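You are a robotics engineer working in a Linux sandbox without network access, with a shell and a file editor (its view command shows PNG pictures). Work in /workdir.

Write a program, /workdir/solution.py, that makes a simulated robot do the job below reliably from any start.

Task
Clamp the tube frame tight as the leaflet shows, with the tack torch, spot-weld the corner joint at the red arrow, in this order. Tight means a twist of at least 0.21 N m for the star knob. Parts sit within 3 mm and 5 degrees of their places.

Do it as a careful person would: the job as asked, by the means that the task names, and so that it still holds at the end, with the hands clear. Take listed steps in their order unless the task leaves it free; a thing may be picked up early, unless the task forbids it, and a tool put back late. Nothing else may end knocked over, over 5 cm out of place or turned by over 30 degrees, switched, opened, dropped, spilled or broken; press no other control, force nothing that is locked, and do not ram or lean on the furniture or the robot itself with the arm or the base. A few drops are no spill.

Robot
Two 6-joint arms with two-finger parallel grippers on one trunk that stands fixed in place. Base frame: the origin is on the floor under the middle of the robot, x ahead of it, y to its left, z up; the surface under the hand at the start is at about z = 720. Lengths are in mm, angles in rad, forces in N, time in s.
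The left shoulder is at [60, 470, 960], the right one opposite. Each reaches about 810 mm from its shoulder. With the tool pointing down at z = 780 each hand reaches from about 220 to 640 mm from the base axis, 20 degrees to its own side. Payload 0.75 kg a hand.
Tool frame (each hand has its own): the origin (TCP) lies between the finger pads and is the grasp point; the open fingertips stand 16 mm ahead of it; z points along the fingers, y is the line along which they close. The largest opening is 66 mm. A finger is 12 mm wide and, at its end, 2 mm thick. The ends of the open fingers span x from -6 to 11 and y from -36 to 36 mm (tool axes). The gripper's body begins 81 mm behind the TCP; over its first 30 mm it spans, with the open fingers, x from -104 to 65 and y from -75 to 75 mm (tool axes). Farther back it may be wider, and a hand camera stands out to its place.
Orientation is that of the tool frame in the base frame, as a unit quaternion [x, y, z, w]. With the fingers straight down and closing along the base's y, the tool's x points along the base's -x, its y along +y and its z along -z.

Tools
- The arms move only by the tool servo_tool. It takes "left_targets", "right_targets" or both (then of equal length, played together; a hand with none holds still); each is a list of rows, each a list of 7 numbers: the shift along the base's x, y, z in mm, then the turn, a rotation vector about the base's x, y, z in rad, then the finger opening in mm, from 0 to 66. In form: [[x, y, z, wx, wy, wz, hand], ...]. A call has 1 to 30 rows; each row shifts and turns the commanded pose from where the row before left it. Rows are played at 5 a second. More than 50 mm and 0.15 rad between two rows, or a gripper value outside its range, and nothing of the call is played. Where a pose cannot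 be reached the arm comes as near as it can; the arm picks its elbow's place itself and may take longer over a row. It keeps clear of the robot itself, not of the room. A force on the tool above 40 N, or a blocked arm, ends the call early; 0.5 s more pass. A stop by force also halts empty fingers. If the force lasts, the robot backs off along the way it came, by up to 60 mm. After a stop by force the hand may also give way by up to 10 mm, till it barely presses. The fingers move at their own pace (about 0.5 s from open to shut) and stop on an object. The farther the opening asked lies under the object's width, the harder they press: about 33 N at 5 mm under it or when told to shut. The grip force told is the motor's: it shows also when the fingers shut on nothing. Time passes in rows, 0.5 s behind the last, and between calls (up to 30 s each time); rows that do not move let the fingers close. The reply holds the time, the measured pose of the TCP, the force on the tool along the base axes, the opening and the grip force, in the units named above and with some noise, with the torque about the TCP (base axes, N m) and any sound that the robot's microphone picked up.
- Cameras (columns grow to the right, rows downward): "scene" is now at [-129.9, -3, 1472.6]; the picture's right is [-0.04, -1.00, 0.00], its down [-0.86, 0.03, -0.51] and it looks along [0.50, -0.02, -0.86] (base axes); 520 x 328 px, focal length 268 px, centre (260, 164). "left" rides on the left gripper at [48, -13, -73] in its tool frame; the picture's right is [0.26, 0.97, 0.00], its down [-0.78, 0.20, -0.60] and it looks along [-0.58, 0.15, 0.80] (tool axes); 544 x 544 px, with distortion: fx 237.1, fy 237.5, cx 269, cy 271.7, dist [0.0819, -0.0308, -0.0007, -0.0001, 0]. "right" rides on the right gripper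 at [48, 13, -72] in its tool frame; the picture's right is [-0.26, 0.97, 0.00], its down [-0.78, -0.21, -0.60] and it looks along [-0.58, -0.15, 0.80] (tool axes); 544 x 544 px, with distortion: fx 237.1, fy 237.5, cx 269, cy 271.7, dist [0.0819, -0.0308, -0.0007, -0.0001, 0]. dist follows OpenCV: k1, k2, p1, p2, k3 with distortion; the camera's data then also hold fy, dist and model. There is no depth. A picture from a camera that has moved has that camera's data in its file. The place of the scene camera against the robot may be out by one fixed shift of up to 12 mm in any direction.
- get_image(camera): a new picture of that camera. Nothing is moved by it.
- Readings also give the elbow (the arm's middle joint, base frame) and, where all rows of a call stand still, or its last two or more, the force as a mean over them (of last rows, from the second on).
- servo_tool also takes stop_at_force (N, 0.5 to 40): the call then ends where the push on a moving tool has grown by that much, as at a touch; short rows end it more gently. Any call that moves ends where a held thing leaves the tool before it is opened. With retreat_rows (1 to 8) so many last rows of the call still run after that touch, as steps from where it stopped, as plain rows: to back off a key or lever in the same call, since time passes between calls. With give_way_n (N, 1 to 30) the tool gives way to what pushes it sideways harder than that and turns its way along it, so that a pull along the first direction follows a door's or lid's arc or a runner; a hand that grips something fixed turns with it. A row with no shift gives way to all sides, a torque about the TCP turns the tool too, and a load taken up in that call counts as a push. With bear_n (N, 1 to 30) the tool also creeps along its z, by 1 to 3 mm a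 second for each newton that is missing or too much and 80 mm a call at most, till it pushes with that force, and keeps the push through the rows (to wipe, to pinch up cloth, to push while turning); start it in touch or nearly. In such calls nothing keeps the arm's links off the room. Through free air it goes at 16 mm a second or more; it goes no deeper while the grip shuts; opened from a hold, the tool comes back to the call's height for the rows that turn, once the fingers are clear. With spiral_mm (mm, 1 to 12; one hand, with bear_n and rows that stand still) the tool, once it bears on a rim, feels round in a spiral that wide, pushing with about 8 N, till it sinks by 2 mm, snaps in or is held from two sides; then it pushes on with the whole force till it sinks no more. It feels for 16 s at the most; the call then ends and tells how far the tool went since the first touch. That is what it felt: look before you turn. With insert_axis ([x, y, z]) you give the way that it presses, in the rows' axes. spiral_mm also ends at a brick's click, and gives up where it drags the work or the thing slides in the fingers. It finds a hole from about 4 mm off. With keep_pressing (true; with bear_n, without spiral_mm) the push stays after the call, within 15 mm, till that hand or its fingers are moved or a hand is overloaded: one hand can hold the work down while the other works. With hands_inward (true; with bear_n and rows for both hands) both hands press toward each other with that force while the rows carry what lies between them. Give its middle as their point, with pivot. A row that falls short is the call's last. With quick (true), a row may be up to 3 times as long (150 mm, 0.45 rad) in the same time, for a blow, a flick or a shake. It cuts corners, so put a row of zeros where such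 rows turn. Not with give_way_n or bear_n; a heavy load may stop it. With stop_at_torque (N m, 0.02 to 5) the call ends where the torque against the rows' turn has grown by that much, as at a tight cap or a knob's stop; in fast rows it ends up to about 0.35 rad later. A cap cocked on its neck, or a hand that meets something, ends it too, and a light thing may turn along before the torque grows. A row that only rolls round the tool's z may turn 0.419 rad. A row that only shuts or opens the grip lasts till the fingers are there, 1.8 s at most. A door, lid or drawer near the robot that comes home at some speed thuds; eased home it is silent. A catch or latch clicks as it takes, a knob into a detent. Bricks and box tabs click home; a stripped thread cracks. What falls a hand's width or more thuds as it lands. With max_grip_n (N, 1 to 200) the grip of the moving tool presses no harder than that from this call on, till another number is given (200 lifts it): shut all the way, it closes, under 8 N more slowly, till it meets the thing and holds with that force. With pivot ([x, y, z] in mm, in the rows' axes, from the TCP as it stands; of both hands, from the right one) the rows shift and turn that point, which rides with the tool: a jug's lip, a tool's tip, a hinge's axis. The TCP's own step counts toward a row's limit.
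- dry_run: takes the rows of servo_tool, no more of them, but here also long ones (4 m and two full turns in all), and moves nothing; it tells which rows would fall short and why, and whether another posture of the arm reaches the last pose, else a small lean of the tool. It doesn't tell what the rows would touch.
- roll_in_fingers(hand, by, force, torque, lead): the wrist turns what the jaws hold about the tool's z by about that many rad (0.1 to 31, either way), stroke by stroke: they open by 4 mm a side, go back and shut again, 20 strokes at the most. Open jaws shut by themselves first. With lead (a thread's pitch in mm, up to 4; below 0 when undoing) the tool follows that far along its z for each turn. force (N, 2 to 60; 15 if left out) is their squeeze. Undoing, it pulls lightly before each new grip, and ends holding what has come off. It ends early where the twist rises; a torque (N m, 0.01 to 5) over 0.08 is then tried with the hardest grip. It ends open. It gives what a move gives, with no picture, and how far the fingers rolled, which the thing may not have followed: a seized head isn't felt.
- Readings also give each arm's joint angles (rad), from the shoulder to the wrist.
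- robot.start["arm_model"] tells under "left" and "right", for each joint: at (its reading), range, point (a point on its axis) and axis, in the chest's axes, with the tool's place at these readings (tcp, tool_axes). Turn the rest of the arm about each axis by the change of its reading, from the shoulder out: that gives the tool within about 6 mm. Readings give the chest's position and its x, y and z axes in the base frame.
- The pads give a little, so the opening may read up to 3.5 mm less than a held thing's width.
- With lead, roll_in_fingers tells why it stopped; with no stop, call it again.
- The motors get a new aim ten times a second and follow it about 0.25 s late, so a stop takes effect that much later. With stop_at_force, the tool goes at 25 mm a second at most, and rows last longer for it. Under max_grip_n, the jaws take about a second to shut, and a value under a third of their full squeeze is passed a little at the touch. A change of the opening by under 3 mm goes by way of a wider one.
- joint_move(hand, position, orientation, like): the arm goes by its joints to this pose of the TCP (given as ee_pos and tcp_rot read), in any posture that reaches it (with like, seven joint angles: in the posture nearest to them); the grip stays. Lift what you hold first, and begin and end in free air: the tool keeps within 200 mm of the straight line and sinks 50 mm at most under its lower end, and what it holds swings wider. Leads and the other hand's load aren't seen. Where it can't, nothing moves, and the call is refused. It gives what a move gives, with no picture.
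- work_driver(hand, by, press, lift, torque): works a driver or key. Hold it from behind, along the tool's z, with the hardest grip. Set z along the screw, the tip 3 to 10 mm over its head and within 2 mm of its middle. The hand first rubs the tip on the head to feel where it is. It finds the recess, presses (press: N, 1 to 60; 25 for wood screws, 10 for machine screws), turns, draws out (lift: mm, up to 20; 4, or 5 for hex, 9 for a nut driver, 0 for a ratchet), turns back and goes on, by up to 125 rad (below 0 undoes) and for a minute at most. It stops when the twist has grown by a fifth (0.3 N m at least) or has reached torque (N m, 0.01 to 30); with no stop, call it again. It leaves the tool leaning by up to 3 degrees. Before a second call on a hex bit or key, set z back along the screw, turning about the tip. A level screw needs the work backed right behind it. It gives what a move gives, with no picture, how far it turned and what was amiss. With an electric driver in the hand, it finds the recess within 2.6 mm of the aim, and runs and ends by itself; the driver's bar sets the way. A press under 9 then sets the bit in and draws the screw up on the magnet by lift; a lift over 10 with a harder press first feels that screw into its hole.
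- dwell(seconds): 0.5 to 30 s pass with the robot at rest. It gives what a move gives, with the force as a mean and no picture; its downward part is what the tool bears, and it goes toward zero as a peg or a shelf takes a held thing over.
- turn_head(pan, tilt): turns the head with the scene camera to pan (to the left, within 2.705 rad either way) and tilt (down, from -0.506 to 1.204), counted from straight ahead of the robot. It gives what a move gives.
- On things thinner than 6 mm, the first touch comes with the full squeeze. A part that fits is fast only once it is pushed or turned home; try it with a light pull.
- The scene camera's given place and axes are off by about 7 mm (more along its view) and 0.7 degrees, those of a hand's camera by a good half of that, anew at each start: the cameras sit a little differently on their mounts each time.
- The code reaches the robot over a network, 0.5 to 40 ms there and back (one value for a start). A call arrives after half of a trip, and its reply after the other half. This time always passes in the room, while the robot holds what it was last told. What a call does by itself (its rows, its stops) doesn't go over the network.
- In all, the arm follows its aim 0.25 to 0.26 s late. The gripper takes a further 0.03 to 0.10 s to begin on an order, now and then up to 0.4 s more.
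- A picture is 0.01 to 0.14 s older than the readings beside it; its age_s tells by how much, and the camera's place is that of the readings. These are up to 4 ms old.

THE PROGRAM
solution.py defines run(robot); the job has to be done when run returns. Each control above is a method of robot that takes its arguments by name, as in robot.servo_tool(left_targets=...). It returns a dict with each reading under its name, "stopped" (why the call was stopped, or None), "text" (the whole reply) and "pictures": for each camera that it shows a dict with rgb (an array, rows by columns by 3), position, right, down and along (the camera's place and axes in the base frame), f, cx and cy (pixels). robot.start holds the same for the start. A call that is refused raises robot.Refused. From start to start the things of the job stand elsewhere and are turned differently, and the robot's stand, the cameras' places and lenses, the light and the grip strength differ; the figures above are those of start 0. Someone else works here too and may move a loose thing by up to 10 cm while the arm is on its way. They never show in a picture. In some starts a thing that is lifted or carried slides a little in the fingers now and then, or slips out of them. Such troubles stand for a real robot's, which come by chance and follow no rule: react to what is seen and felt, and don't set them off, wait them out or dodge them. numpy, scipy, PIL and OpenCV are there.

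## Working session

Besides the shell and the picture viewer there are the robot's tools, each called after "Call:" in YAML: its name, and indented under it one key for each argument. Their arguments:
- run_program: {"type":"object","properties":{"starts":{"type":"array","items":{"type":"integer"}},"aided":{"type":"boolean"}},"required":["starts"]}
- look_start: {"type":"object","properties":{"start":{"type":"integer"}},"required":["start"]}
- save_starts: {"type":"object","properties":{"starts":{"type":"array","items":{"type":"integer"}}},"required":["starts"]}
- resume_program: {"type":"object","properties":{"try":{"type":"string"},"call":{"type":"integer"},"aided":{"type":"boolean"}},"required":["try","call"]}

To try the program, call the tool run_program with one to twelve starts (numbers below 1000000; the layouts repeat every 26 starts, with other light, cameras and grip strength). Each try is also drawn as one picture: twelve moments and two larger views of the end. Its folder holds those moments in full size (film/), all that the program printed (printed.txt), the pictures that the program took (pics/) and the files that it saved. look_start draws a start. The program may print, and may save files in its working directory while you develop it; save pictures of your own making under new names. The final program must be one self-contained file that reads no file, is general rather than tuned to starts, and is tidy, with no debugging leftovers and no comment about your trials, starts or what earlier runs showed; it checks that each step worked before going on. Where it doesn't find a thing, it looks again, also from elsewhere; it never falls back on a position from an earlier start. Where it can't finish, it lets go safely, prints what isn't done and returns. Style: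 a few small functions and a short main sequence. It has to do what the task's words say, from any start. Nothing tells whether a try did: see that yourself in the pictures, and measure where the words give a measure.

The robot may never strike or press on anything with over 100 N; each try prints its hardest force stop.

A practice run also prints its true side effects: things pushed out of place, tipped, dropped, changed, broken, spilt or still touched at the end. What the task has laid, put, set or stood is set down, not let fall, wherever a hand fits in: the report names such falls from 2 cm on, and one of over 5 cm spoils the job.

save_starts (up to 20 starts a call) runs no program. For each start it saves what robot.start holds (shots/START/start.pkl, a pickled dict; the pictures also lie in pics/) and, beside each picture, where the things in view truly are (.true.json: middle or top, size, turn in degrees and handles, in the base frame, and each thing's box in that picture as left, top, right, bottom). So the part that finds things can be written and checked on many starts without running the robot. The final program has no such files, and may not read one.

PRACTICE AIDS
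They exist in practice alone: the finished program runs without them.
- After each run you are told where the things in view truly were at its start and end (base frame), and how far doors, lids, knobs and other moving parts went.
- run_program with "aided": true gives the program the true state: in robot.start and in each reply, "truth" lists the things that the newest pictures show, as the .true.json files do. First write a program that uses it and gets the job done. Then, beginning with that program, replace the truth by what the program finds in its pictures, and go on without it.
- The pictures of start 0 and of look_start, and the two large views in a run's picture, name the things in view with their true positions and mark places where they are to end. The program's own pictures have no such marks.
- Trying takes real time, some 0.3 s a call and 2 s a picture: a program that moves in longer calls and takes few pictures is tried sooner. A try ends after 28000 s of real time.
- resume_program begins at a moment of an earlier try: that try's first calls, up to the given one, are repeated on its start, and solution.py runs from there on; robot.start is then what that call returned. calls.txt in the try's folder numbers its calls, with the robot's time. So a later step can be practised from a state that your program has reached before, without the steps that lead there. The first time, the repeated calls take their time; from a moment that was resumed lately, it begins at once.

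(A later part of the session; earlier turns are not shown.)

```bash
cd /workdir && cat src/d_arm.py src/e_plan.py
```

```text
# ---------------------------------------------------------------- arms

UPPER_ARM, BEND, FOREARM, HAND = 305.85, 0.196, 300.0, 199.8
REACH, SHOULDER_END, SWIVEL, OPEN = 598.0, 1.215, 2.8, 66.0
STIFFNESS = np.array([1, 6, 5, 0.6, 1, 0.3])
CALIBRATION_PRIOR = np.array([15] * 3 + [0.02] * 3 + [0.04] * 6 + [4] * 3 + [0.007] * 3)
FINGERTIP = shift(2, 0, 16)
FINGER = np.array([(16, -4, 8, 0, 2), (-35, -27, 30, 3, 23), (-55, -27, 30, 5, 25), (-70, -22, 22, 7, 27)])
HAND_BODY = np.concatenate([box_points(half, spacing) + centre for centre, half, spacing in (
    ((0, 0, -86), (23, 76, 14), 12), ((53, 0, -81), (11, 22, 11), 8),
    ((-86, 0, -116), (27, 23, 22), 12), ((0, 0, -165), (38, 38, 60), 25))])
HAND_BOXES = [span(-30, 30, -45, 45, -70, 16), span(-113, 64, -76, 76, -140, -70), span(-40, 40, -40, 40, -230, -140)]
FINGER_POINTS = np.array([(x, y, z) for z, x0, x1, y0, y1 in np.array(
    [np.interp(np.arange(-16, 71, 5), -FINGER[:, 0], column) for column in FINGER.T]).T
    for x in np.linspace(x0, x1, int((x1 - x0) / 7) + 2) for y in (y0, y1)])


def finger(side, width):
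    """Points on one finger, in the tool's frame."""
    return (FINGER_POINTS + [0, width / 2, 0]) * [1, side, 1]


def hand_points(width):
    return np.concatenate([finger(-1, width), finger(1, width), HAND_BODY])


def wrist_of(pose):
    return pose[:3, 3] - HAND * pose[:3, 2]


def lead(q, way):
    """How far a joint's aim must lie beyond q, against its sag and against its friction on that way."""
    lever = np.sin(q[1] + BEND)
    friction, sag = np.array([1.8, 12.7 + 11 * lever, 7, 1.5, 4, 2.8]), np.array([0, 13.5 + 19 * lever, 9, 0, 0, 0])
    return (way * friction - sag) / 1000


def line(start, goal, pace):
    """Poses from after one pose straight up to another, `pace` mm apart at most."""
    way, spin = goal[:3, 3] - start[:3, 3], untwist(inv(start) @ goal)[3:]
    count = int(max(norm(way), 200 * norm(spin)) / pace) + 1
    return [shift(*u * way) @ start @ twist([0, 0, 0, *u * spin]) for u in np.arange(1, count + 1) / count]


class Arm:
    """One arm. Its joints stick within a band about their aim, which every move makes up for;
    its true pose differs from the read one by a model that is fitted to views of the jig."""

    def __init__(self, robot, side):
        self.robot, self.side, self.sign = robot, side, -1 if side == "left" else 1
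        self.shoulder = np.add(robot.start["arm_model"][side]["point"][1], robot.start["chest position"])
        self.base = self.fitted_base = self.rough_base = np.eye(4)
        self.offsets, self.views, self.push = np.zeros(6), [], 0
        self.mount = self.read_mount = self.nominal_mount()
        self.grip, self.parked = OPEN, False
        self.load = self.hold = self.first_hold = self.way_back = None
        self.note(robot.start)
        self.anchor()

    def nominal_mount(self):
        right, along = np.array([-0.2564 * self.sign, 0.9666, 0]), np.array([-0.5769, -0.153 * self.sign, 0.8024])
        return frame((48.3, 13 * self.sign, -71.8), right, np.cross(along, right), along)

    def forward(self, q):
        """The tool's pose in the robot's frame as these joint readings tell it."""
        s = self.sign
        return (shift(*self.shoulder) @ rz(s * q[0]) @ ry(q[1] + BEND) @ shift(z=UPPER_ARM) @ ry(q[2] - BEND)
                @ shift(z=FOREARM) @ rz(s * q[3]) @ ry(q[4]) @ rz(s * q[5]) @ shift(z=HAND))

    def backward(self, pose):
        w = wrist_of(pose) - self.shoulder
        fold = np.arccos(np.clip((w @ w - UPPER_ARM ** 2 - FOREARM ** 2) / (2 * UPPER_ARM * FOREARM), -1, 0.98))
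        lean = np.arctan2(norm(w[:2]), w[2]) - np.arctan2(FOREARM * np.sin(fold), UPPER_ARM + FOREARM * np.cos(fold))
        heading = np.arctan2(w[1], w[0])
        m = ry(-lean - fold) @ rz(-heading) @ pose
        return np.array([self.sign * heading, lean - BEND, fold + BEND, self.sign * np.arctan2(m[1, 2], m[0, 2]),
                         np.arccos(np.clip(m[2, 2], -1, 1)), self.sign * np.arctan2(m[2, 1], -m[2, 0])])

    def pose_at(self, q):
        return self.base @ self.forward(q + self.offsets)

    def joints_for(self, pose):
        return self.backward(inv(self.base) @ pose) - self.offsets

    @property
    def pose(self):
        return self.pose_at(self.q)

    @property
    def root(self):
        return apply(self.base, self.shoulder)

    def spare_reach(self, pose, swivel=1.5):
        """By how many mm the arm could reach farther than this pose; below 0 if it cannot take it."""
        distance = norm(wrist_of(pose) - self.root)
        if not 200 < distance < REACH + 4:
            return -1.0
        q = self.joints_for(pose)
        if abs(q[3]) > swivel or not 0.25 < q[4] < 2.1 or abs(q[5]) > 2.92:
            return -1.0
        return min(REACH - distance, REACH - norm(wrist_of(self.forward(q)) - self.shoulder), 450 * (SHOULDER_END - q[1]))

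    def rest_pose(self):
        return self.base @ shift(*self.shoulder + [300, -60 * self.sign, -20]) @ DOWN

    def view_of(self, spot, ahead, aside, height, yaw, lean):
        """A pose near a spot, counted along the way from the shoulder to it, and drawn back into reach."""
        heading = flat(*spot, 0, np.arctan2(*(spot - self.root[:2])[::-1]))
        poses = [heading @ shift(ahead - back, aside, height) @ ry(-lean * DEG) @ rz(yaw * DEG) @ DOWN
                 for back in range(0, 400, 10)]
        return next((pose for pose in poses if self.spare_reach(pose) > 12), self.rest_pose())

    def way_over(self, start, goal, height):
        """Rows of joint values: straight up to that height, over by the joints, and straight down."""
        up, down = (shift(z=max(height - pose[2, 3], 0)) @ pose for pose in (start, goal))
        a, b = self.joints_for(up), self.joints_for(down)
        count = int(max(norm(up[:3, 3] - down[:3, 3]) / 36, abs(b - a).max() / 0.13)) + 2
        shares = np.linspace(0, 1, count + 1)[1:]
        over = [a + (b - a) * (u + u * u * (3 - 2 * u)) / 2 for u in shares]
        rise, sink = ([self.joints_for(pose) for pose in line(*ends, 18)] for ends in ((start, up), (down, goal)))
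        return rise + over + sink

    def note(self, reply):
        self.reply, self.width = reply, reply[self.side + "_grip_width"]
        read = shift(*reply[self.side + "_ee_pos"])
        read[:3, :3] = Rotation.from_quat(reply[self.side + "_tcp_rot"]).as_matrix()
        self.q = self.backward(read)
        self.twist = float(np.dot(reply[self.side + "_ft_torque"], read[:3, 2]))
        self.place_load()

    def place_load(self):
        if self.load:
            self.load.pose = self.pose @ self.hold

    def anchor(self, aim=None):
        """Starts afresh from where the arm is; the robot's own aim is known only if it is given."""
        self.aim, self.aim_known = self.forward(self.q) if aim is None else aim, aim is not None
        self.target, self.farthest, self.way, self.bias = self.q, self.q, np.zeros(6), np.zeros(6)

    def yielding(self, q):
        """The change of the joints' aims that pushes straight down, for each mm that the tool would give."""
        drop = np.array([(self.forward(q) - self.forward(q + step))[2, 3] for step in np.eye(6) / 1000]) * 1000
        return drop / STIFFNESS / (drop @ (drop / STIFFNESS))

    def rows_to(self, q):
        joints = q + self.bias + lead(q, self.way) + self.push * self.yielding(q)
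        joints[1:3] = min(joints[1], SHOULDER_END), max(joints[2], BEND + 0.15)
        aim = self.forward(joints)
        step = np.r_[aim[:3, 3] - self.aim[:3, 3], untwist(aim @ inv(self.aim))[3:]]
        count = int(max(norm(step[:3]) / 48, norm(step[3:]) / 0.145)) + 1
        self.aim, self.target = aim, q
        return [[*step / count, self.grip]] * count

    def send(self, rows):
        """Plays rows. Gives True unless they were cut short."""
        for first in range(0, len(rows), 30):
            targets = [[float(v) for v in row] for row in rows[first:first + 30]]
            self.note(self.robot.servo_tool(**{self.side + "_targets": targets}))
            cut = self.reply["stopped"] or "out of reach" in self.reply["text"]
            if cut:
                log("cut short", self.side, self.reply["stopped"], self.reply["text"].split("\n")[0])  #DBG
                self.anchor()
            if self.load and self.width < 2 * self.load.half[1] - 9:
                part, self.load = self.load, None
                part.lost = True
                raise Again(f"the {part.kind} slipped out")
            if cut:
                return False
        return True

    def rows_along(self, joints):
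        rows = []
        for q in joints:
            turned = np.where(abs(q - self.farthest) > 0.0012, np.sign(q - self.farthest), self.way)
            self.farthest = np.where(turned * (q - self.farthest) > 0, q, self.farthest)
            shoulder_turned, self.way = turned[1] != self.way[1], turned
            if shoulder_turned:
                rows += self.rows_to(self.target)
            rows += self.rows_to(q)
        return rows

    def play(self, joints, free=True):
        """Goes through rows of joint values. In free air, what is left of the error is learnt."""
        self.parked = False
        done = self.send(self.rows_along(joints) + [[0] * 6 + [self.grip]] * free)
        if done and free:
            self.bias = np.clip(self.bias + 0.55 * (self.target - self.q), -0.06, 0.06)
        return done

    def straight(self, goals, pace):
        """Rows of joint values along straight lines through world poses, at `pace` mm a row."""
        poses = [self.pose_at(self.target)]
        for goal in goals:
            poses += line(poses[-1], goal, pace)
        return [self.joints_for(pose) for pose in poses[1:]]

    def go(self, *goals, pace=12.0, free=True):
        return self.play(self.straight(goals, pace), free)

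    def settle(self, goal, tolerance, tries=4):
        """Goes to a pose, again and again till the tool is within the tolerances along its own axes.
        Gives False if something holds it far off."""
        for attempt in range(tries):
            self.go(goal)
            error = abs(apply(inv(goal), self.pose[:3, 3]))
            if (error < tolerance).all() or attempt and error.max() > 6:
                break
        return error.max() < 6

    def relax(self):
        """Stops pushing, and stays where it is."""
        self.way, self.farthest = np.zeros(6), self.q
        self.send(self.rows_to(self.q))

    def set_grip(self, width, rows=4):
        self.grip = float(np.clip(width, 0, OPEN))
        return self.send([[0] * 6 + [self.grip]] * rows)

    def wait(self, seconds):
        self.note(self.robot.dwell(seconds=seconds))

    def jump(self, pose):
        """Moves by the robot's own planner, after which its aim is known."""
        q = self.joints_for(pose)
        aim = self.forward(q + lead(q, 0))
        self.note(self.robot.joint_move(hand=self.side, position=aim[:3, 3].tolist(),
                                        orientation=Rotation.from_matrix(aim[:3, :3]).as_quat().tolist(),
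                                        like=np.insert(q, 2, 0).tolist()))
        self.anchor(aim)

    def picture(self):
        pic = Picture(self.robot.get_image(camera=self.side)["pictures"][self.side])
        self.q = self.backward(pic.read @ inv(self.read_mount))
        pic.pose = self.pose @ self.mount
        for side in (-1, 1):
            points = apply(inv(self.mount), finger(side, self.width + 0.7))
            for near in (points[:len(points) // 2], points[len(points) // 3:]):
                hull = cv2.convexHull(pic.pixels(near[near[:, 2] > 5]).round().astype(np.int32))
                cv2.fillConvexPoly(pic.hidden, hull, 1.0)
        pic.hidden = cv2.dilate(pic.hidden, np.ones((3, 3)))
        return pic

    def calibrate(self, pic, spread):
        """Adds a view of the jig, and fits base, joint offsets and camera mount to all views."""
        def errors(y):
            x = y * CALIBRATION_PRIOR
            self.base, self.offsets = twist(x[:6]) @ self.rough_base, x[6:12]
            self.mount = self.read_mount @ twist(x[12:])
            return np.concatenate([weight @ untwist(inv(pose) @ self.pose_at(q) @ self.mount)
                                   for q, pose, weight in self.views] + [y])

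        noise = spread + np.diag([0.5] * 3 + [0.0018] * 3) ** 2
        self.views.append((self.q, pic.pose, np.linalg.cholesky(inv(noise)).T))
        errors(least_squares(errors, np.zeros(18), loss="soft_l1", f_scale=2.0).x)
        self.fitted_base = self.base


# ---------------------------------------------------------------- planning

STUD_TOP = 40.0
STUDS = [span(-4, 4, y - 4, y + 4, 0, STUD_TOP) for y in (-100, 100)]
PLATE = span(-135, 135, -190, 190, TABLE, 0)
JIG = [PLATE] + [span(*block, 0, BLOCK_TOP) for block in BLOCKS]
GROUND = [span(-195, 530, -615, 615, -60, TABLE - 5), PLATE, span(-113.5, 113.5, -173.5, 173.5, TABLE, 3)]
SURROUNDINGS = [span(272, 500, 50, 490, TABLE, 400), span(335, 600, -620, -290, TABLE, 400),
                span(520, 700, -900, 900, TABLE, 900)]
BUTTON_BOX = [span(-42, 22, -38, 34, -45, -3), span(-18, 12, -14, 14, -3, 7)]
TRUNK = [span(-300, 195, -620, 620, 0, 835), span(-60, 165, 365, 575, 0, 1000), span(-60, 165, -575, -365, 0, 1000)]
STAND = [span(-73, 71, -32, 32, -103, -96), *(span(x - 6, x + 6, -28, 28, -103, -3) for x in (-50, 50))]
GRIP_DEPTH = {"clamp bar": 8.0, "star knob": 15.0}
RESTS = ([(-58, y, np.pi / 2) for y in (0, -50, 50, -100, 100)] + [(x, 0, 0) for x in (-28, 0, 28)]
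         + [(-165, y, np.pi / 2) for y in (0, -80, 80)])
FINGER_GAP, HOVER, STROKE, REGRASP_COST = 4.0, 28.0, np.pi / 3, 7.0


def clearance(points, boxes):
    """The least distance between the points and the boxes."""
    low, high = points.min(0), points.max(0)
    near = [box for box in boxes
            if (abs(box[0][:3, 3] - (low + high) / 2) < (high - low) / 2 + abs(box[0][:3, :3]) @ box[1] + 30).all()]
    return min([30.0] + [distance_to(box, points).min() for box in near])


def grasps(part):
    """Ways to hold a part by its top: (cost, the tool's pose in the part's frame). The hand leans along it."""
    length, _, top = part.half
    offsets = {160: (0, 25, 50, 70, 90, 110), 79.5: (0, 20, 40, 55), 39.5: (0, 12, 24), 16: (0,)}[length]
    for offset in sorted({*offsets, *(-o for o in offsets)}):
        for lean in (-36, -28, -20, -10, 0, 12, 24, 33, 40, 47):
            depth = GRIP_DEPTH.get(part.kind, 11.0) - 6 * abs(np.sin(lean * DEG))
            grasp = shift(offset, 0, top - depth) @ ry(-lean * DEG) @ DOWN @ inv(FINGERTIP)
            mark = apply(inv(grasp), [-106 if part.kind == "clamp bar" else -length, 0, top])
            unseen = mark[0] - 48 > 0.2 * (mark[2] + 72) and part.kind != "long tube"
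            grazing = part.kind == "star knob" and lean > 24
            yield (offset / 45) ** 2 * (1 + length / 160) + ((lean + 5) / 24) ** 2 + unseen + 8 * grazing, grasp


def equal_poses(part, pose):
    """The poses that the part's symmetry makes the same."""
    count = 24 if part.kind == "star knob" else 2
    return [(0.0, pose @ rz(2 * np.pi * k / count)) for k in range(count)]


def skewed_poses(part, pose):
    """Also poses a little off, into which the shutting fingers turn the part."""
    poses = equal_poses(part, pose)
    if part.kind == "star knob":
        return poses
    yaws = (0, -15, 15, -30, 30) if part.half[0] < 100 else (0,)
    return [(cost + (roll / 6) ** 2 + (yaw / 9) ** 2, p @ rz(yaw * DEG) @ rx(roll * DEG))
            for cost, p in poses for roll in (0, -9, 9, -18, 18) for yaw in yaws]


def opening_for(part, grasp):
    """The opening with which the fingers pass a part, from the tool's pose in the part's frame."""
    if part.kind == "star knob":
        return 2 * (part.half[1] + FINGER_GAP)
    along, _, up = abs(grasp[:3, 1])
    return 2 * (part.half[1] + FINGER_GAP) + 45 * along + 22 * up


class Stop:
    """How a hand takes or leaves a part: the tool's pose there and the shift by which it comes and goes."""

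    def __init__(self, cost, tool, away, opening):
        self.cost, self.tool, self.away, self.opening = cost, tool, away, opening


def best_stop(arm, part, grasp, poses, at, boxes, sweep=(0,)):
    """The best stop for this grasp at one of the poses of a part that lies `at`; None if there is none.
    `sweep` gives the turns about the vertical that the hand must be able to make there."""
    best = Stop(np.inf, None, None, None)
    for cost, pose in sorted(poses, key=lambda item: item[0]):
        tool = pose @ grasp
        if cost > best.cost or norm(wrist_of(tool) - arm.root) > REACH:
            continue
        tools = [pose @ rz(angle) @ grasp for angle in sweep]
        spare = min(arm.spare_reach(shift(z=z) @ t) for t in tools for z in (0, HOVER))
        cost += 6 * np.exp(-spare / 8) + 0.15 * abs(arm.joints_for(tool)[5])
        if spare < 0 or cost > best.cost or np.ptp([arm.joints_for(t)[5] for t in tools]) > 3.5:
            continue
        opening = opening_for(part, inv(at) @ tool)
        hand = hand_points(opening)
        room = min(clearance(apply(t, hand), boxes) for t in tools)
        load = apply(at, part.points[part.points[:, 2] > 9]) if part.kind == "star knob" else np.zeros((0, 3))
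        for extra, away in enumerate((np.array([0, 0, HOVER]), -2 * HOVER * tool[:3, 2] * [1, 1, 0.35])):
            swept = np.concatenate([np.r_[apply(tool, hand), load] + u * away for u in (0.4, 0.7, 1.0, 1.6)])
            free = min(room, clearance(swept, boxes)) if room > 0 else -1
            total = cost + extra + 12 * np.exp(-free / 2.5)
            if free > 0 and total < best.cost and arm.spare_reach(shift(*away) @ tool) >= 0:
                best = Stop(total, tool, away, opening)
            if free >= min(room, 8):
                break
    return best if best.cost < np.inf else None


def rests_for(part, supports, others):
    """The poses in which the part would lie steady and free, to be taken anew."""
    for place in RESTS:
        rested = lay(part.kind, *place, supports)
        bottom, spread = rested.pose[2, 3] - part.half[2], grid(*[np.linspace(-1, 1, 21)] * 2, [0])
        borne = spread[heights_under(apply(rested.pose, spread * part.half), supports) > bottom - 1, :2]
        around = apply(rested.pose, spread * (part.half + 6))
        if (min(*borne.max(0), *-borne.min(0)) > 0.35 and heights_under(around, supports).max() < bottom + 1
                and clearance(around, others) > 4 and norm(rested.pose[:2, 3] - part.pose[:2, 3]) > 20):
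            yield rested.pose


class Leg:
    """One carry: an arm takes the part with a grasp and leaves it at a pose."""

    def __init__(self, arm, grasp, take, leave, cost):
        self.arm, self.grasp, self.take, self.leave, self.cost = arm, grasp, take, leave, cost


def plan_leg(arms, part, goal, rests, boxes):
    """The first carry on the cheapest way to the goal: straight there, or to one of the rests,
    where the part can be taken anew. Gives it and whether it ends at the goal; None if there is no way."""
    sweep = (0, -STROKE / 2, STROKE / 2) if part.kind == "star knob" else (0,)
    ways = []
    for arm, (cost, grasp) in itertools.product(arms, grasps(part)):
        take = best_stop(arm, part, grasp, skewed_poses(part, part.pose), part.pose, boxes)
        leave = best_stop(arm, part, grasp, equal_poses(part, goal), goal, boxes, sweep)
        ways.append((arm, grasp, cost, take, leave))
    plans = [(Leg(arm, grasp, take, leave, 2 * cost + take.cost + leave.cost), True)
             for arm, grasp, cost, take, leave in ways if take and leave]
    for rest in rests:
        if any(leg.cost < REGRASP_COST + 4 for leg, _ in plans):
            break
        first, second = [], []
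        for arm, grasp, cost, take, leave in ways:
            stop = best_stop(arm, part, grasp, equal_poses(part, rest), rest, boxes) if take or leave else None
            if stop and take:
                first.append(Leg(arm, grasp, take, stop, cost + take.cost + stop.cost))
            if stop and leave:
                second.append(2 * cost + stop.cost + leave.cost)
        if first and second:
            leg = min(first, key=lambda leg: leg.cost)
            leg.cost += min(second) + REGRASP_COST
            plans.append((leg, False))
    return min(plans, key=lambda plan: plan[0].cost, default=None)
```

```bash
cd /workdir && cat src/f_cell.py src/g_fit.py
```

```text
# ---------------------------------------------------------------- the work cell

SCENE_ERROR = np.array([10, 10, 10, 0.012, 0.012, 0.012])
UNCALIBRATED = np.array([15, 15, 15, 0.06, 0.06, 0.06])
CALIBRATED = np.array([1.5, 1.5, 1.5, 0.005, 0.005, 0.005])
ASKEW, SLIDE, FAR_SLIDE, PULLED_BY_LEAD = np.array([(1, 1, 0.3, 0.002, 0.01, 0.01), (1, 0.03, 0.7, 0.001, 0.03, 0.0007),
                                                    (3, 0.3, 3, 0.002, 0.15, 0.003), (0, 0.5, 0, 0.01, 0, 0.04)])
JIG_VIEWS = ((-170, 0, 200, 0, 0), (-110, 70, 110, -25, -10), (-110, -70, 110, 25, -10), (-60, 0, 80, 0, 20),
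             (-40, -50, 90, 70, 15), (0, 0, 120, 130, 25), (20, 0, 90, 160, 25), (-130, 0, 75, 0, 0),
             (-40, 50, 90, -70, 15), (0, 0, 120, -130, 25))
SPOTS = list(np.array([(-90, -340), (-90, -500), (80, -310), (100, -520), (220, -400), (200, -220), (-165, -170),
                       (-165, 0), (0, -110), (0, 90), (180, -50), (-110, 270), (100, 270), (-110, 450), (100, 450)]))


class Cell:
    """The bench as the robot knows it."""

    def __init__(self, robot):
        self.robot, self.parts = robot, []
        self.arms = self.left, self.right = [Arm(robot, side) for side in ("left", "right")]
        self.fixed, self.joint, self.button, self.base = [], None, None, np.eye(4)

    def covers(self, without=None):
        """What can hide other things from a camera."""
        return STUDS + [box for part in self.parts if part is not without for box in part.boxes]

    def obstacles(self, without=None):
        return self.fixed + self.covers(without)

    def other(self, arm):
        return self.right if arm is self.left else self.left

    def in_way_of(self, arm):
        return self.obstacles(arm.load) + carried(self.other(arm).pose, HAND_BOXES)

    def supports(self):
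        return JIG + [part.box for part in self.parts if part.placed]

    def scene_picture(self):
        pic = Picture(self.robot.get_image(camera="scene")["pictures"]["scene"])
        pic.pose = self.base @ pic.read
        return pic

    def find_station(self):
        """Finds the jig, its arrow, the torch and START with the head's camera."""
        for arm in self.arms:
            arm.jump(arm.rest_pose())
            arm.parked = True
        self.base = shift(z=TABLE - BENCH_HEIGHT)
        for pan, tilt in ((None, None), (0, 1.0), (-0.3, 0.9), (0.3, 0.9)):
            if pan is not None:
                self.robot.turn_head(pan=pan, tilt=tilt)
            pic = self.scene_picture()
            if match_blocks(pic, SCENE_ERROR) and track_jig(pic, SCENE_ERROR, reaches=(3, 2, 1.5)) is not None:
                self.joint, torch, self.button = find_joint(pic), find_torch(pic), find_button(pic)
                if self.joint is not None and torch and self.button:
                    break
        else:
            raise Failed("the jig with its arrow, the torch and START are not all to be seen")
        self.base, self.parts = pic.pose @ inv(pic.read), [torch]
        for arm in self.arms:
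            arm.base = arm.fitted_base = arm.rough_base = self.base
        self.fixed = (GROUND + SURROUNDINGS + carried(self.base, TRUNK)
                      + carried(torch.pose, STAND) + carried(self.button.pose, BUTTON_BOX))

    def calibrate(self, arm):
        self.make_room(arm)
        for view in JIG_VIEWS:
            self.travel(arm, arm.view_of((0, 0), *view))
            pic = arm.picture()
            if arm.views or match_blocks(pic, UNCALIBRATED):
                spread = track_jig(pic, UNCALIBRATED)
                log("calib", arm.side, getattr(pic, "info", None), (pic.pose - arm.pose @ arm.mount)[:3, 3])  #DBG
                if spread is not None:
                    arm.calibrate(pic, spread)
        log("calibrated", arm.offsets * 1000, untwist(inv(arm.read_mount) @ arm.mount) * [1, 1, 1, 1000, 1000, 1000])  #DBG
        if len(arm.views) < 6:
            raise Failed(f"the {arm.side} camera does not see the jig well enough")

    def look(self, arm):
        """A picture from the hand. Where it shows the jig, it corrects the arm's pose."""
        base, arm.base = arm.base, arm.fitted_base
        pic = arm.picture()
        if track_jig(pic, CALIBRATED, self.covers(), (6, 3, 1.5)) is None:
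            pic.pose = base @ inv(arm.base) @ pic.pose
        arm.base = pic.pose @ inv(arm.pose @ arm.mount) @ arm.base
        arm.place_load()
        self.robot.note(kind="look", side=arm.side, cam=pic.pose, tool=arm.pose, width=arm.width, mount=arm.mount, parts=[(p.kind, p.pose) for p in self.parts], load=self.parts.index(arm.load) if arm.load in self.parts else None, info=getattr(pic, "info", None))  #DBG
        return pic

    def route(self, arm, goal, width):
        """Rows of joint values that lead to a pose over whatever is in the way, no higher than needed."""
        boxes, points = self.in_way_of(arm), hand_points(width)[::2]
        if arm.load:
            points = np.r_[points, apply(arm.hold, arm.load.points)]
        start, ways = arm.pose_at(arm.target), []
        wanted = min(18, *(clearance(apply(pose, points), boxes) - 2 for pose in (start, goal)))
        for height in np.arange(min(start[2, 3], goal[2, 3], 290), 300, 15):
            joints = arm.way_over(start, goal, height)
            ways.append((min(clearance(apply(arm.pose_at(q), points), boxes) for q in joints), joints))
            if ways[-1][0] >= wanted:
                return joints
        log("tight travel", max(way[0] for way in ways), wanted)  #DBG
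        return max(ways, key=lambda way: way[0] // 2)[1]

    def travel(self, arm, goal, grip=None):
        """Moves to a pose; where the arm is stopped, it rises and sets out anew."""
        arm.grip = arm.grip if grip is None else grip
        for _ in range(3):
            if not arm.aim_known:
                arm.go(shift(z=40) @ arm.pose)
                arm.jump(arm.pose)
            if arm.play(self.route(arm, goal, max(arm.width, arm.grip))):
                return
        raise Failed(f"the {arm.side} arm is blocked")

    def park(self, arm):
        if not arm.parked:
            arm.base = arm.fitted_base
            self.travel(arm, arm.rest_pose(), OPEN)
            arm.parked = True

    def make_room(self, arm):
        self.park(self.other(arm))

    def survey(self):
        """Finds the parts that lie on the table or got lost anew."""
        self.let_go()
        lost = [part.pose[:2, 3] for part in self.parts if part.lost and part.kind == "star knob"]
        self.parts = [part for part in self.parts if not part.lost and (not part.on_table or part.kind == "star knob")]
        pic = self.scene_picture()
        found = sorted(find_bars(pic, self.parts, self.supports()), key=lambda part: -part.score)
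        for part in filter(None, [*found, find_torch(pic)]):
            if self.missing(part.kind):
                self.parts.append(part)
        log("survey", [(p.kind[:3], *map(round, p.pose[:3, 3]), round(yaw_of(p.pose) / DEG), round(float(p.score), 1)) for p in found])  #DBG
        if self.right.views:
            self.seek_knobs(lost + sorted(SPOTS, key=lambda spot: min([norm(spot - at) for at in lost] or [0])))

    def view(self, spot):
        """A hand's picture of a spot on the bench."""
        arm = self.right if spot[1] < 100 else self.left
        self.make_room(arm)
        poses = [arm.view_of(spot, ahead, 0, 135, 0, 0) for ahead in range(-45, -300, -40)]
        self.travel(arm, next(pose for pose in [*poses, arm.rest_pose()] if self.free(arm, pose)), OPEN)
        return self.look(arm)

    def free(self, arm, pose, margin=8):
        return arm.spare_reach(pose) >= 0 and clearance(apply(pose, hand_points(OPEN)), self.in_way_of(arm)) > margin

    def seek_knobs(self, spots):
        """Looks at the spots in turn till both knobs are known, and more closely at what may be one."""
        doubtful = []
        while spots and self.missing("star knob"):
            spot = spots.pop(0)
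            for knob in find_knobs(self.view(spot), (*spot, TABLE + 20), 220, self.supports()):
                at = knob.pose[:2, 3]
                log("knob?", spot, at, knob.score, self.robot.truth(knob))  #DBG
                if any(norm(at - part.pose[:2, 3]) < 28 for part in self.parts if part.kind == "star knob"):
                    continue
                if knob.score > 14 and self.missing("star knob"):
                    self.parts.append(knob)
                elif all(norm(at - other) > 28 for other in doubtful):
                    doubtful.append(at)
                    spots.insert(0, at)

    def missing(self, kind):
        return COUNTS[kind] - sum(part.kind == kind for part in self.parts)

    def views(self, arm, stop, count):
        """Pictures of what lies at a stop, from above it; two are taken from both sides."""
        axis, pics = (stop.tool @ arm.mount)[:3, 2], []
        for aside in (0,) if count == 1 else (-35, 35, -70, 70, 0):
            for back in (-60 * axis + [0, 0, 45], -30 * axis + [0, 0, 60], [0, 0, 80], [0, 0, 30] + stop.away):
                pose = shift(*back) @ stop.tool @ shift(y=aside)
                if len(pics) < count and self.free(arm, pose):
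                    self.travel(arm, pose, OPEN)
                    pics.append(self.look(arm))
                    break
        if not pics:
            self.travel(arm, shift(*stop.away) @ stop.tool, stop.opening)
        return pics or [self.look(arm)]

    def refind(self, pics, part, along, aside):
        """Measures a lying part that may be so many mm off. Gives how it was moved."""
        before, uneven = part.pose, 4.0 if len(pics) > 1 else 0.01
        reach = max(along, aside) * pics[0].focal[0] / norm(part.pose[:3, 3] - pics[0].pose[:3, 3])
        sigma = np.array([along, aside, uneven, 1e-5, uneven / part.half[0], aside / 100])
        ends = "all" if part.on_table else "clear"
        score = fit_box(pics, part, sigma, (reach, reach / 2.5, 2), self.covers(part), ends)
        log("refind", part.kind, round(float(score), 2), getattr(part, "info", None), untwist(inv(before) @ part.pose) * [1, 1, 1, 57, 57, 57], self.robot.truth(part))  #DBG
        if score < 0.5:
            part.pose, part.lost = before, True
            raise Again(f"the {part.kind} is not where it was")
        return part.pose @ inv(before)

    def watch(self, arm):
        """Measures how the held part sits in the fingers. At first it may sit askew, later it may slide."""
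        pic, part, fresh = self.look(arm), arm.load, arm.first_hold is None
        before = arm.pose @ (arm.hold if fresh else arm.first_hold)
        usual = np.maximum(ASKEW if fresh else SLIDE, (part.kind == "tack torch") * PULLED_BY_LEAD)
        for sigma, reaches in ((usual, (7, 3, 1.5)), (np.maximum(usual, FAR_SLIDE), (30, 14, 6, 3, 1.5))):
            part.pose = before
            score = fit_box([pic], part, sigma, reaches, self.covers(part), "clear")
            log("watch", round(float(score), 2), getattr(part, "info", None), untwist(inv(before) @ part.pose) * [1, 1, 1, 57, 57, 57], self.robot.truth(part))  #DBG
            if score >= 0.5:
                arm.hold = inv(arm.pose) @ part.pose
                arm.first_hold = arm.hold if fresh or sigma is not usual else arm.first_hold
                break
        arm.place_load()

    def take(self, leg, part):
        """Picks a part up, after checking from close by that it still lies there."""
        arm, stop = leg.arm, leg.take
        self.make_room(arm)
        tool = self.refind(self.views(arm, stop, 1 if part.on_table else 2), part, 10, 10) @ stop.tool
        self.travel(arm, shift(*stop.away) @ tool, stop.opening)
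        tool = self.refind([self.look(arm)], part, 1.2, 4) @ tool
        arm.settle(shift(*0.8 * stop.away) @ tool, (4, 1.5, 4))
        if not arm.settle(tool, (3, 1.5, 2)):
            arm.go(shift(*stop.away) @ tool)
            raise Again(f"the fingers did not get down to the {part.kind}")
        lying = inv(arm.pose) @ part.pose
        arm.set_grip(0, 1)
        log("gripped", arm.width, untwist(inv(tool) @ arm.pose)[:3], arm.reply[arm.side + "_gripper_force"])  #DBG
        if abs(arm.width - 2 * part.half[1] + 2) > 4.5:
            part.lost = True
            arm.set_grip(stop.opening, 1)
            arm.go(shift(*stop.away) @ tool)
            raise Again(f"the fingers missed the {part.kind}")
        arm.load, arm.hold, arm.first_hold = part, inv(leg.grasp), None
        arm.hold[[0, 2], 3] = lying[[0, 2], 3]
        arm.way_back = arm.base, Leg(arm, leg.grasp, None, Stop(0, tool, stop.away, stop.opening), 0)
        arm.go(shift(*stop.away) @ tool, pace=8)
        self.watch(arm)

    def steer(self, arm, pose, tolerance, limit=10.0):
        """Lowers the held part to a pose, again and again till its ends are within the tolerances along its axes."""
        for attempt in range(8):
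            arm.go(shift(z=7) @ pose @ inv(arm.hold), pose @ inv(arm.hold))
            if not attempt:
                self.watch(arm)
            error = abs(arm.load.off(pose))
            log("steer", arm.load.off(pose).ravel())  #DBG
            if (error < np.array(tolerance) * (1 + attempt / 8)).all():
                return
            if attempt > 2 and error.max() > limit:
                raise Again(f"the {arm.load.kind} does not get to its place as it is held")

    def release(self, arm, stop):
        arm.relax()
        part, arm.load = arm.load, None
        arm.set_grip(stop.opening, 1)
        arm.go(shift(*stop.away) @ arm.pose, pace=8)
        return part

    def set_down(self, leg):
        """Lays the held part on a rest."""
        arm, pose = leg.arm, leg.leave.tool @ inv(leg.grasp)
        self.travel(arm, shift(*leg.leave.away) @ pose @ inv(arm.hold))
        self.steer(arm, shift(z=leg.leave.away[2] / 2) @ pose, (3, 2, 5), np.inf)
        arm.go(shift(z=-4) @ pose @ inv(arm.hold), pace=4, free=False)
        self.release(arm, leg.leave).pose = pose

    def put_back(self, arm):
        """Lays the held part where it was taken from."""
        arm.base, leg = arm.way_back
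        self.set_down(leg)

    def choose(self, kind, goal):
        """A loose part of this kind, its next carry, and whether that ends at the goal."""
        for arm in self.arms:
            arm.base = arm.fitted_base
        loose, plans = [part for part in self.parts if not part.placed], []
        for part in sorted(loose, key=lambda part: norm(part.pose[:2, 3] - goal[:2, 3]) - 20 * part.pose[2, 3]):
            if part.kind == kind and not any(plan[1].cost < 20 for plan in plans):
                rests = rests_for(part, self.supports(), STUDS + [other.box for other in loose if other is not part])
                plan = plan_leg(self.arms, part, goal, rests, self.obstacles(part))
                plans += [(part, *plan)] if plan else []
        if not plans:
            raise Again(f"no {kind} is within reach")
        return min(plans, key=lambda plan: plan[1].cost)

    def bring(self, kind, goal, fit):
        """Sees to it that a part of this kind is at the goal, where `fit` puts it in. Gives the part."""
        for part in self.parts:
            if part.placed and norm(part.pose[:3, 3] - goal[:3, 3]) < 12:
                return part
        for _ in range(4):
            part, leg, last = self.choose(kind, goal)
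            log("LEG", kind, goal[:2, 3], "from", part.pose[:3, 3].round(), leg.arm.side, "s", (leg.grasp @ FINGERTIP)[0, 3].round(), "lean", (np.arcsin(leg.grasp[0, 2]) / DEG).round(), "cost", np.array([leg.cost, leg.take.cost, leg.leave.cost]), last or (leg.leave.tool @ inv(leg.grasp))[:3, 3])  #DBG
            self.take(leg, part)
            if last:
                fit(self, leg)
                part.pose, part.placed = goal, True
                return part
            self.set_down(leg)
        raise Again(f"the {kind} does not get to its place")

    def let_go(self):
        """Puts back what a hand holds, and takes both hands out of the way."""
        for arm in self.arms:
            if arm.load:
                self.make_room(arm)
                self.put_back(arm)
        for arm in self.arms:
            self.park(arm)

    def persist(self, step, *details):
        """Does a step. After a trouble it looks over the bench and begins the step anew."""
        for attempt in range(10):
            try:
                if attempt:
                    self.survey()
                return step(self, *details)
            except Again as trouble:
                print(f"Looking again: {trouble}.")
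                log("AGAIN", trouble)  #DBG
        raise Failed("too many troubles")


# ---------------------------------------------------------------- fitting the tubes

def tipped(seat, part, end, along, height, slope):
    """The part's pose with one end that far along and above its seat, and the other end `slope` mm higher."""
    corner = shift(end * part.half[0], 0, -part.half[2])
    return seat @ shift(end * along, 0, height) @ corner @ ry(end * slope / (2 * part.half[0])) @ inv(corner)


def lower(cell, arm, seat, rim, tolerance, tries):
    """Aligns the held part just above what stands `rim` mm over its seat and lowers it past that.
    Where it lands on top, it is lifted and tried again, later also a little aside. Gives whether it got past."""
    for attempt in range(tries):
        aim = seat @ shift(*circle(7)[3 * attempt % 7] * max(attempt - 3, 0) / 6)
        cell.steer(arm, shift(z=rim + 5) @ aim, tolerance)
        arm.go(shift(z=rim - 9) @ aim @ inv(arm.hold), pace=3, free=False)
        log("lowered", arm.load.off(seat).ravel())  #DBG
        if arm.load.off(seat)[:, 2].mean() < rim - 3.5:
            return True
    return False


def press_home(arm, seat):
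    """Pushes the held part lightly till it is down."""
    for push in (2, 5, 8):
        arm.push = push
        arm.go(seat @ inv(arm.hold), pace=3, free=False)
        log("press", arm.load.off(seat).ravel())  #DBG
        if arm.load.off(seat)[:, 2].mean() < 1.2:
            break
    arm.push = 0


def insert_tube(cell, leg):
    """Dips one end between the neighbours, slides it up to one of them, and lowers the other end."""
    arm, seat = leg.arm, leg.leave.tool @ inv(leg.grasp)
    tube = arm.load
    rim = BLOCK_TOP if tube.kind == "long tube" else 20.0
    end = max((-1, 1), key=lambda end: min(arm.spare_reach(tipped(seat, tube, end, 0, rim, 10) @ leg.grasp), 25))
    for _ in range(4):
        cell.travel(arm, shift(z=rim + 20) @ seat @ shift(x=18) @ inv(arm.hold))
        cell.watch(arm)
        cell.steer(arm, tipped(seat, tube, end, -5, rim + 8, 10), (2.5, 1.5, 4.0))
        steps = ((-5, rim - 8, 10), (3, rim - 8, 10), (2, rim - 9, 0), (0, -1, 0))
        arm.go(*(tipped(seat, tube, end, *step) @ inv(arm.hold) for step in steps), pace=3, free=False)
        press_home(arm, seat)
        cell.watch(arm)
        log("in?", tube.off(seat).ravel())  #DBG
        if (tube.off(seat)[:, 2] < 6.5).all():
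            break
        arm.go(shift(z=rim + 10) @ seat @ inv(arm.hold), pace=5)
    check_seat(cell, leg, seat)


def check_seat(cell, leg, seat):
    """Lets go of the part, and looks whether it is in its seat."""
    part = cell.release(leg.arm, leg.leave)
    pics, guess = cell.views(leg.arm, leg.leave, 2), part.pose
    sigma = np.array([0.01, 1.5, 3, 1e-5, 3 / part.half[0], 1.5 / part.half[0]])
    for part.pose, reaches in ((seat, (6, 3, 1.5)), (guess, (16, 7, 3, 1.5))):
        score = fit_box(pics, part, sigma, reaches, cell.covers(part), "none")
        log("check", round(float(score), 2), getattr(part, "info", None), part.off(seat).ravel(), cell.robot.truth(part))  #DBG
        if score > 0.55:
            break
    part.lost = score < 0.4
    if part.lost or abs(part.off(seat)[:, 1]).max() > 2.2 or part.off(seat)[:, 2].max() > 3:
        raise Again(f"the {part.kind} is not in its seat")


def insert_bar(cell, leg):
    """Lowers the bar's holes over both studs, and wiggles it where it catches on them."""
    arm, seat = leg.arm, leg.leave.tool @ inv(leg.grasp)
    rim = STUD_TOP - 20
    cell.travel(arm, shift(z=rim + 15) @ seat @ inv(arm.hold))
    cell.watch(arm)
    for _ in range(3):
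        lower(cell, arm, seat, rim, (1.2, 1.2, 3), 12)
        cell.watch(arm)
        if (arm.load.off(seat)[:, 2] < rim - 2).all():
            break
    else:
        raise Again("the bar does not go over the studs")
    for attempt in range(12):
        arm.go(seat @ shift(*6 * min(attempt, 1) * circle(7)[3 * attempt % 7]) @ inv(arm.hold), pace=2, free=False)
        log("wiggled", arm.load.off(seat).ravel())  #DBG
        if arm.load.off(seat)[:, 2].mean() < 4:
            break
    press_home(arm, seat)
    check_seat(cell, leg, seat)
```

```bash
cd /workdir && cat src/h_knob.py src/i_torch.py src/z_main.py
```

```text
# ---------------------------------------------------------------- the knobs

KNOB_STARTED, KNOB_HOME, KNOB_WIDTH, PITCH = 47.0, 40.0, 30.7, 1.25
SNUG, TIGHT, LEAST_SHARE, WRIST_FRICTION = 0.12, 0.35, 0.8, 0.08


def swing(arm, seat, grasp, start, end, hop=0.0):
    """Turns the hand about the stud; with open fingers it hops, so as to come down on its place."""
    shares = np.linspace(0, 1, int(abs(end - start) / 0.13) + 2)[1:]
    poses = [shift(z=hop) @ seat @ rz(start + u * (end - start)) @ grasp for u in shares]
    poses += [seat @ rz(end) @ grasp] if hop else []
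    return arm.play([arm.joints_for(pose) for pose in poses], free=hop > 0)


def start_knob(cell, leg):
    """Sets the knob on its stud and gives it a first turn. A light pull tells whether the thread has taken."""
    arm, seat = leg.arm, leg.leave.tool @ inv(leg.grasp)
    cell.travel(arm, shift(z=20) @ seat @ rz(STROKE / 2) @ inv(arm.hold))
    for attempt in range(16):
        aim = seat @ shift(*circle(7)[3 * attempt % 7] * np.clip(attempt - 1, 0, 9) / 4)
        cell.steer(arm, shift(z=8) @ aim @ rz(STROKE / 2), (1, 1, 3))
        arm.go(shift(z=-2) @ aim @ rz(STROKE / 2) @ inv(arm.hold), pace=3, free=False)
        log("set on", untwist(inv(seat) @ arm.load.pose)[:3], cell.robot.truth(arm.load))  #DBG
        swing(arm, shift(z=-2) @ aim, inv(arm.hold), STROKE / 2, -STROKE / 2)
        down = arm.pose
        arm.go(shift(z=10) @ down, pace=4, free=False)
        log("pulled", (arm.pose - down)[:3, 3], cell.robot.truth(arm.load))  #DBG
        if arm.pose[2, 3] - down[2, 3] < 4.5:
            cell.release(arm, leg.leave)
            return
        swing(arm, shift(z=10) @ aim, inv(arm.hold), -STROKE / 2, STROKE / 2)
    raise Failed("the knob does not take on its stud")


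def best_turn(cell, knob, haste):
    """The arm, grasp and stop for turning a knob on its stud, and half of their stroke.
    In haste a wide stroke counts, otherwise an upright hand, which holds best."""
    ways = []
    for arm, (_, grasp), half in itertools.product(cell.arms, grasps(knob), np.array([30, 45, 60, 75]) * DEG):
        arm.base = arm.fitted_base
        sweep = np.linspace(-half, half, 5)
        stop = best_stop(arm, knob, grasp, equal_poses(knob, knob.pose), knob.pose, cell.obstacles(knob), sweep)
        cost = 8 * grasp[0, 2] ** 2 + 3 / half if haste else 25 * grasp[0, 2] ** 2 + half
        ways += [(cost + stop.cost, arm, grasp, stop, half)] if stop else []
    if not ways:
        raise Failed("the knob is out of reach")
    return min(ways, key=lambda way: way[0])[1:]


def regrip(arm, seat, grasp, start, end):
    """Opens, turns the hand back and takes the knob anew. Gives whether it is in the fingers."""
    arm.set_grip(46, 1)
    for _ in range(4):
        if not swing(arm, seat, grasp, start, end, hop=6):
            break
        start, off = end, apply(inv(seat @ rz(end)), (arm.pose @ inv(grasp))[:3, 3])
        if (abs(off) < (2.5, 3, 2.5)).all():
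            arm.set_grip(0, 1)
            log("regrip", arm.width, off)  #DBG
            return abs(arm.width - KNOB_WIDTH) < 2.5
    return False


def turn_knob(cell, knob, twist):
    """Turns a knob down in steps till the wrist feels this twist against it; where the fingers slip first, a bit less."""
    arm, grasp, stop, half = best_turn(cell, knob, twist < TIGHT)
    seat, step = stop.tool @ inv(grasp), (15 if twist < TIGHT else 5) * DEG
    log("TURN", arm.side, "lean", np.arcsin(grasp[0, 2]) / DEG, "half", half / DEG)  #DBG
    cell.make_room(arm)
    cell.refind(cell.views(arm, stop, 1), knob, 3, 3)
    knob.pose = seat
    cell.travel(arm, shift(*stop.away) @ stop.tool, 46)
    cell.look(arm)
    arm.settle(shift(z=12) @ seat @ rz(half) @ grasp, (2, 2, 4))
    angle, gripped_at, reached = half, None, False
    for count in range(int(16 * np.pi / step)):
        if gripped_at is None or angle < -half + step / 2:
            start, angle = angle, half if angle < -half + 2.5 * step else angle
            if not regrip(arm, seat, grasp, start, angle):
                break
            gripped_at = (arm.pose @ inv(grasp))[:2, 3]
        start, angle = angle, -half if seat[2, 3] > KNOB_HOME + 0.9 and twist < TIGHT else angle - step
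        if not swing(arm, seat, grasp, start, angle):
            break
        seat[2, 3] = max(seat[2, 3] - PITCH * (start - angle) / (2 * np.pi), KNOB_HOME)
        felt, drift = (-arm.twist - WRIST_FRICTION) / abs(grasp[2, 2]), norm((arm.pose @ inv(grasp))[:2, 3] - gripped_at)
        log("   twist", round(felt, 2), arm.width, round(drift, 1), cell.robot.yaw(knob))  #DBG
        reached = felt > twist * max(1 - count / 100, LEAST_SHARE)
        if reached:
            break
        if drift > 4.5 or arm.width < KNOB_WIDTH - 1.6:
            gripped_at = None
    arm.set_grip(46, 1)
    arm.go(shift(*stop.away) @ arm.pose, pace=8)
    if not reached:
        raise Again("the knob is not tight yet")
    return felt


def clamp(cell, seat):
    """Sees to it that a knob sits on this stud and is tight."""
    knob = cell.bring("star knob", seat, start_knob)
    turn_knob(cell, knob, SNUG)
    print(f"The knob is tight at {turn_knob(cell, knob, TIGHT):.2f} N m.")


# ---------------------------------------------------------------- the weld

TORCH_GRASP = shift(5, 0, -12) @ DOWN @ inv(FINGERTIP)
TORCH_TILT = ry(-20 * DEG) @ rx(10 * DEG)
STAND_OFF, SLACK_YAW = 12.0, 30 * DEG
TRIGGER_PUSH, UNDER = np.r_[8, np.linspace(15, 35, 14), 35, 35, 0], 10.0
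MOUTH, TRIGGER = NOZZLE @ shift(x=-23), shift(-20, 4, -26)


def aimed(cell, yaw):
    """The torch's pose with its nozzle at the stand-off from the joint."""
    return flat(*cell.joint, yaw) @ TORCH_TILT @ shift(*-apply(MOUTH, (-STAND_OFF, 0, 0)))


def plan_tack(cell):
    """The least yaw of the torch at which the left fingertips reach under its trigger, and their pose on the torch."""
    pokes = [TRIGGER @ rz(slant * DEG) @ rx(90 * DEG) @ rz(np.pi) @ inv(FINGERTIP) for slant in range(-35, 11, 5)]
    for yaw in np.arange(26, 66) * DEG:
        spares = [min(cell.left.spare_reach(shift(z=-z) @ aimed(cell, yaw) @ poke @ shift(z=depth), SWIVEL)
                      for z, depth in ((0, 0), (UNDER, 7), (UNDER, -45))) for poke in pokes]
        if max(spares) > 0:
            return yaw, pokes[np.argmax(spares)]
    raise Failed("the trigger is not within reach")


def seen_off(pics, part, sigma, boxes=(), ends="all"):
    """The shift that takes a part to where the pictures show it."""
    seen = Part(part.kind, part.pose)
    score = fit_box(pics, seen, np.r_[sigma, [1e-5] * 3], (16, 7, 3, 1.5), boxes, ends)
    log("seen", part.kind, round(float(score), 2), getattr(seen, "info", None), (seen.pose - part.pose)[:3, 3])  #DBG
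    if score < 0.35:
        raise Again(f"the {part.kind} is not to be seen")
    return (seen.pose - part.pose)[:3, 3]


def nozzle_offset(cell):
    """By how much the nozzle lies off where the right arm takes it to be.
    The left hand sees it from two sides, and measures it against the tube under it."""
    left, pics = cell.left, []
    for asides in (range(-60, 91, 30), range(90, -61, -30)):
        poses = (left.view_of(cell.joint[:2], ahead, aside, 75, -aside / 4, 30)
                 for aside in asides for ahead in range(-60, -220, -20))
        pose = next((pose for pose in poses if pose[2, 3] < 100 and cell.free(left, pose, 25)), None)
        if pose is None:
            raise Failed("there is no room to look at the nozzle")
        cell.travel(left, pose, OPEN)
        pics.append(cell.look(left))
    cell.watch(cell.right)
    tube = min(cell.parts, key=lambda part: norm(part.pose[:3, 3] - cell.joint * [0, 1, 0.5]))
    level = seen_off(pics, tube, (0.1, 0.3, 2), cell.covers(tube), "none")
    return seen_off(pics, Part("nozzle", cell.right.load.pose @ NOZZLE), (4, 4, 4)) - level


def has_bead(pic, joint):
    """Whether a shiny bead shows on the joint; bare tubes look the same all along their seam."""
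    patch = sample(pic.grey, pic.project(grid(range(-9, 10), range(-5, 6), [-0.5]) + joint)).reshape(19, -1)
    log("bead", np.std(patch - np.median(patch, 1, keepdims=True)) / patch.mean())  #DBG
    return np.std(patch - np.median(patch, 1, keepdims=True)) > 0.06 * patch.mean()


def hold_still(cell, arm, pose):
    """Brings the torch's mouth to where it lies in this pose, and keeps it there."""
    for attempt in range(10):
        arm.go(shift(z=7) @ pose @ inv(arm.hold), pose @ inv(arm.hold))
        arm.relax()
        cell.watch(arm)
        miss = ((arm.load.pose - pose) @ MOUTH)[:3, 3]
        log("aim", miss)  #DBG
        if (abs(miss) < np.array([1.5, 1.5, 0.7]) * (1 + attempt / 9)).all():
            return True
    return False


def pull_trigger(arm, touch):
    """Pushes the trigger up for three seconds, slowly harder so that the torch stays put, and lets go."""
    rows = arm.rows_along(arm.straight([touch], 4))
    for arm.push in -TRIGGER_PUSH:
        rows += arm.rows_to(arm.target)
    arm.send(rows + arm.rows_along(arm.straight([shift(z=-UNDER) @ touch], 8)))
    log("off", len(rows), (arm.pose - touch)[:3, 3], arm.robot.torch())  #DBG


def fire(cell):
    """Aims the held torch at the joint and pulls its trigger with the left hand."""
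    left, right = cell.arms
    yaw, poke = plan_tack(cell)
    log("TACK", yaw / DEG)  #DBG
    above = shift(z=30) @ aimed(cell, min(yaw, SLACK_YAW))
    cell.travel(right, above @ inv(right.hold))
    cell.steer(right, shift(z=12) @ aimed(cell, yaw), (2.5, 2.5, 2.5))
    goal = shift(*-nozzle_offset(cell)) @ aimed(cell, yaw)
    touch = goal @ poke
    left.set_grip(0, 1)
    cell.travel(left, shift(z=-UNDER) @ touch @ shift(z=-45))
    cell.watch(right)
    touch = shift(*seen_off([cell.look(left)], right.load, (3, 2, 3))) @ touch
    if left.settle(shift(z=-UNDER) @ touch, (2.5, 2.5, 2.5)) and hold_still(cell, right, goal):
        pull_trigger(left, touch)
    left.go(shift(z=-UNDER) @ touch @ shift(z=-45), touch @ shift(z=-90))
    right.go(above @ inv(right.hold))
    cell.park(left)


def weld(cell):
    """Takes the torch, tacks the joint, puts the torch back in its stand and looks for the bead."""
    if cell.missing("tack torch"):
        raise Again("the tack torch is not in its stand")
    torch = next(part for part in cell.parts if part.kind == "tack torch")
    cell.right.base = cell.right.fitted_base
    stop = Stop(0, torch.pose @ TORCH_GRASP, np.array([0, 0, 45.0]), 50)
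    cell.take(Leg(cell.right, TORCH_GRASP, stop, None, 0), torch)
    fire(cell)
    cell.put_back(cell.right)
    if not has_bead(cell.view(cell.joint[:2]), cell.joint):
        raise Again("no bead shows on the joint")


# ---------------------------------------------------------------- the job

TUBE_SEATS = ([("long tube", flat(x, 0, 10, np.pi / 2)) for x in (-90, 90)]
              + [("cross tube", flat(0, y, 10)) for y in (-150, 150, -50, 50)]
              + [("short tube", flat(x, y, 10, np.pi / 2)) for y in (100, -100, 0) for x in (35, -35)])


def set_up(cell):
    cell.find_station()
    cell.survey()
    for arm in cell.arms:
        cell.calibrate(arm)
    cell.survey()


def lay_tubes(cell):
    for kind, seat in TUBE_SEATS:
        cell.persist(Cell.bring, kind, seat, insert_tube)
        cell.robot.checkpoint(cell)  #DBG


def lay_bar(cell):
    cell.persist(Cell.bring, "clamp bar", flat(0, 0, 25, np.pi / 2), insert_bar)
    cell.robot.checkpoint(cell)  #DBG


def tighten_knobs(cell):
    for y in (100, -100):
        cell.persist(clamp, flat(0, y, KNOB_STARTED))
        cell.robot.checkpoint(cell)  #DBG


def tack_joint(cell):
    cell.persist(weld)


def job(cell):
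    steps = [set_up, lay_tubes, lay_bar, tighten_knobs, tack_joint]
    try:
        while steps:
            steps[0](cell)
            steps.pop(0)
    except (Failed, cell.robot.Refused) as trouble:
        print(f"Stopped, as {trouble}. Not done:", ", ".join(step.__name__.replace("_", " ") for step in steps))
        import traceback; log(traceback.format_exc())  #DBG
    try:
        cell.let_go()
    except (Failed, cell.robot.Refused) as trouble:
        print(f"The hands are not clear, as {trouble}.")


def run(robot):
    import sys; sys.path.insert(0, "/workdir"); import dbg; return dbg.run(robot, globals())  #DBG
    job(Cell(robot))
```

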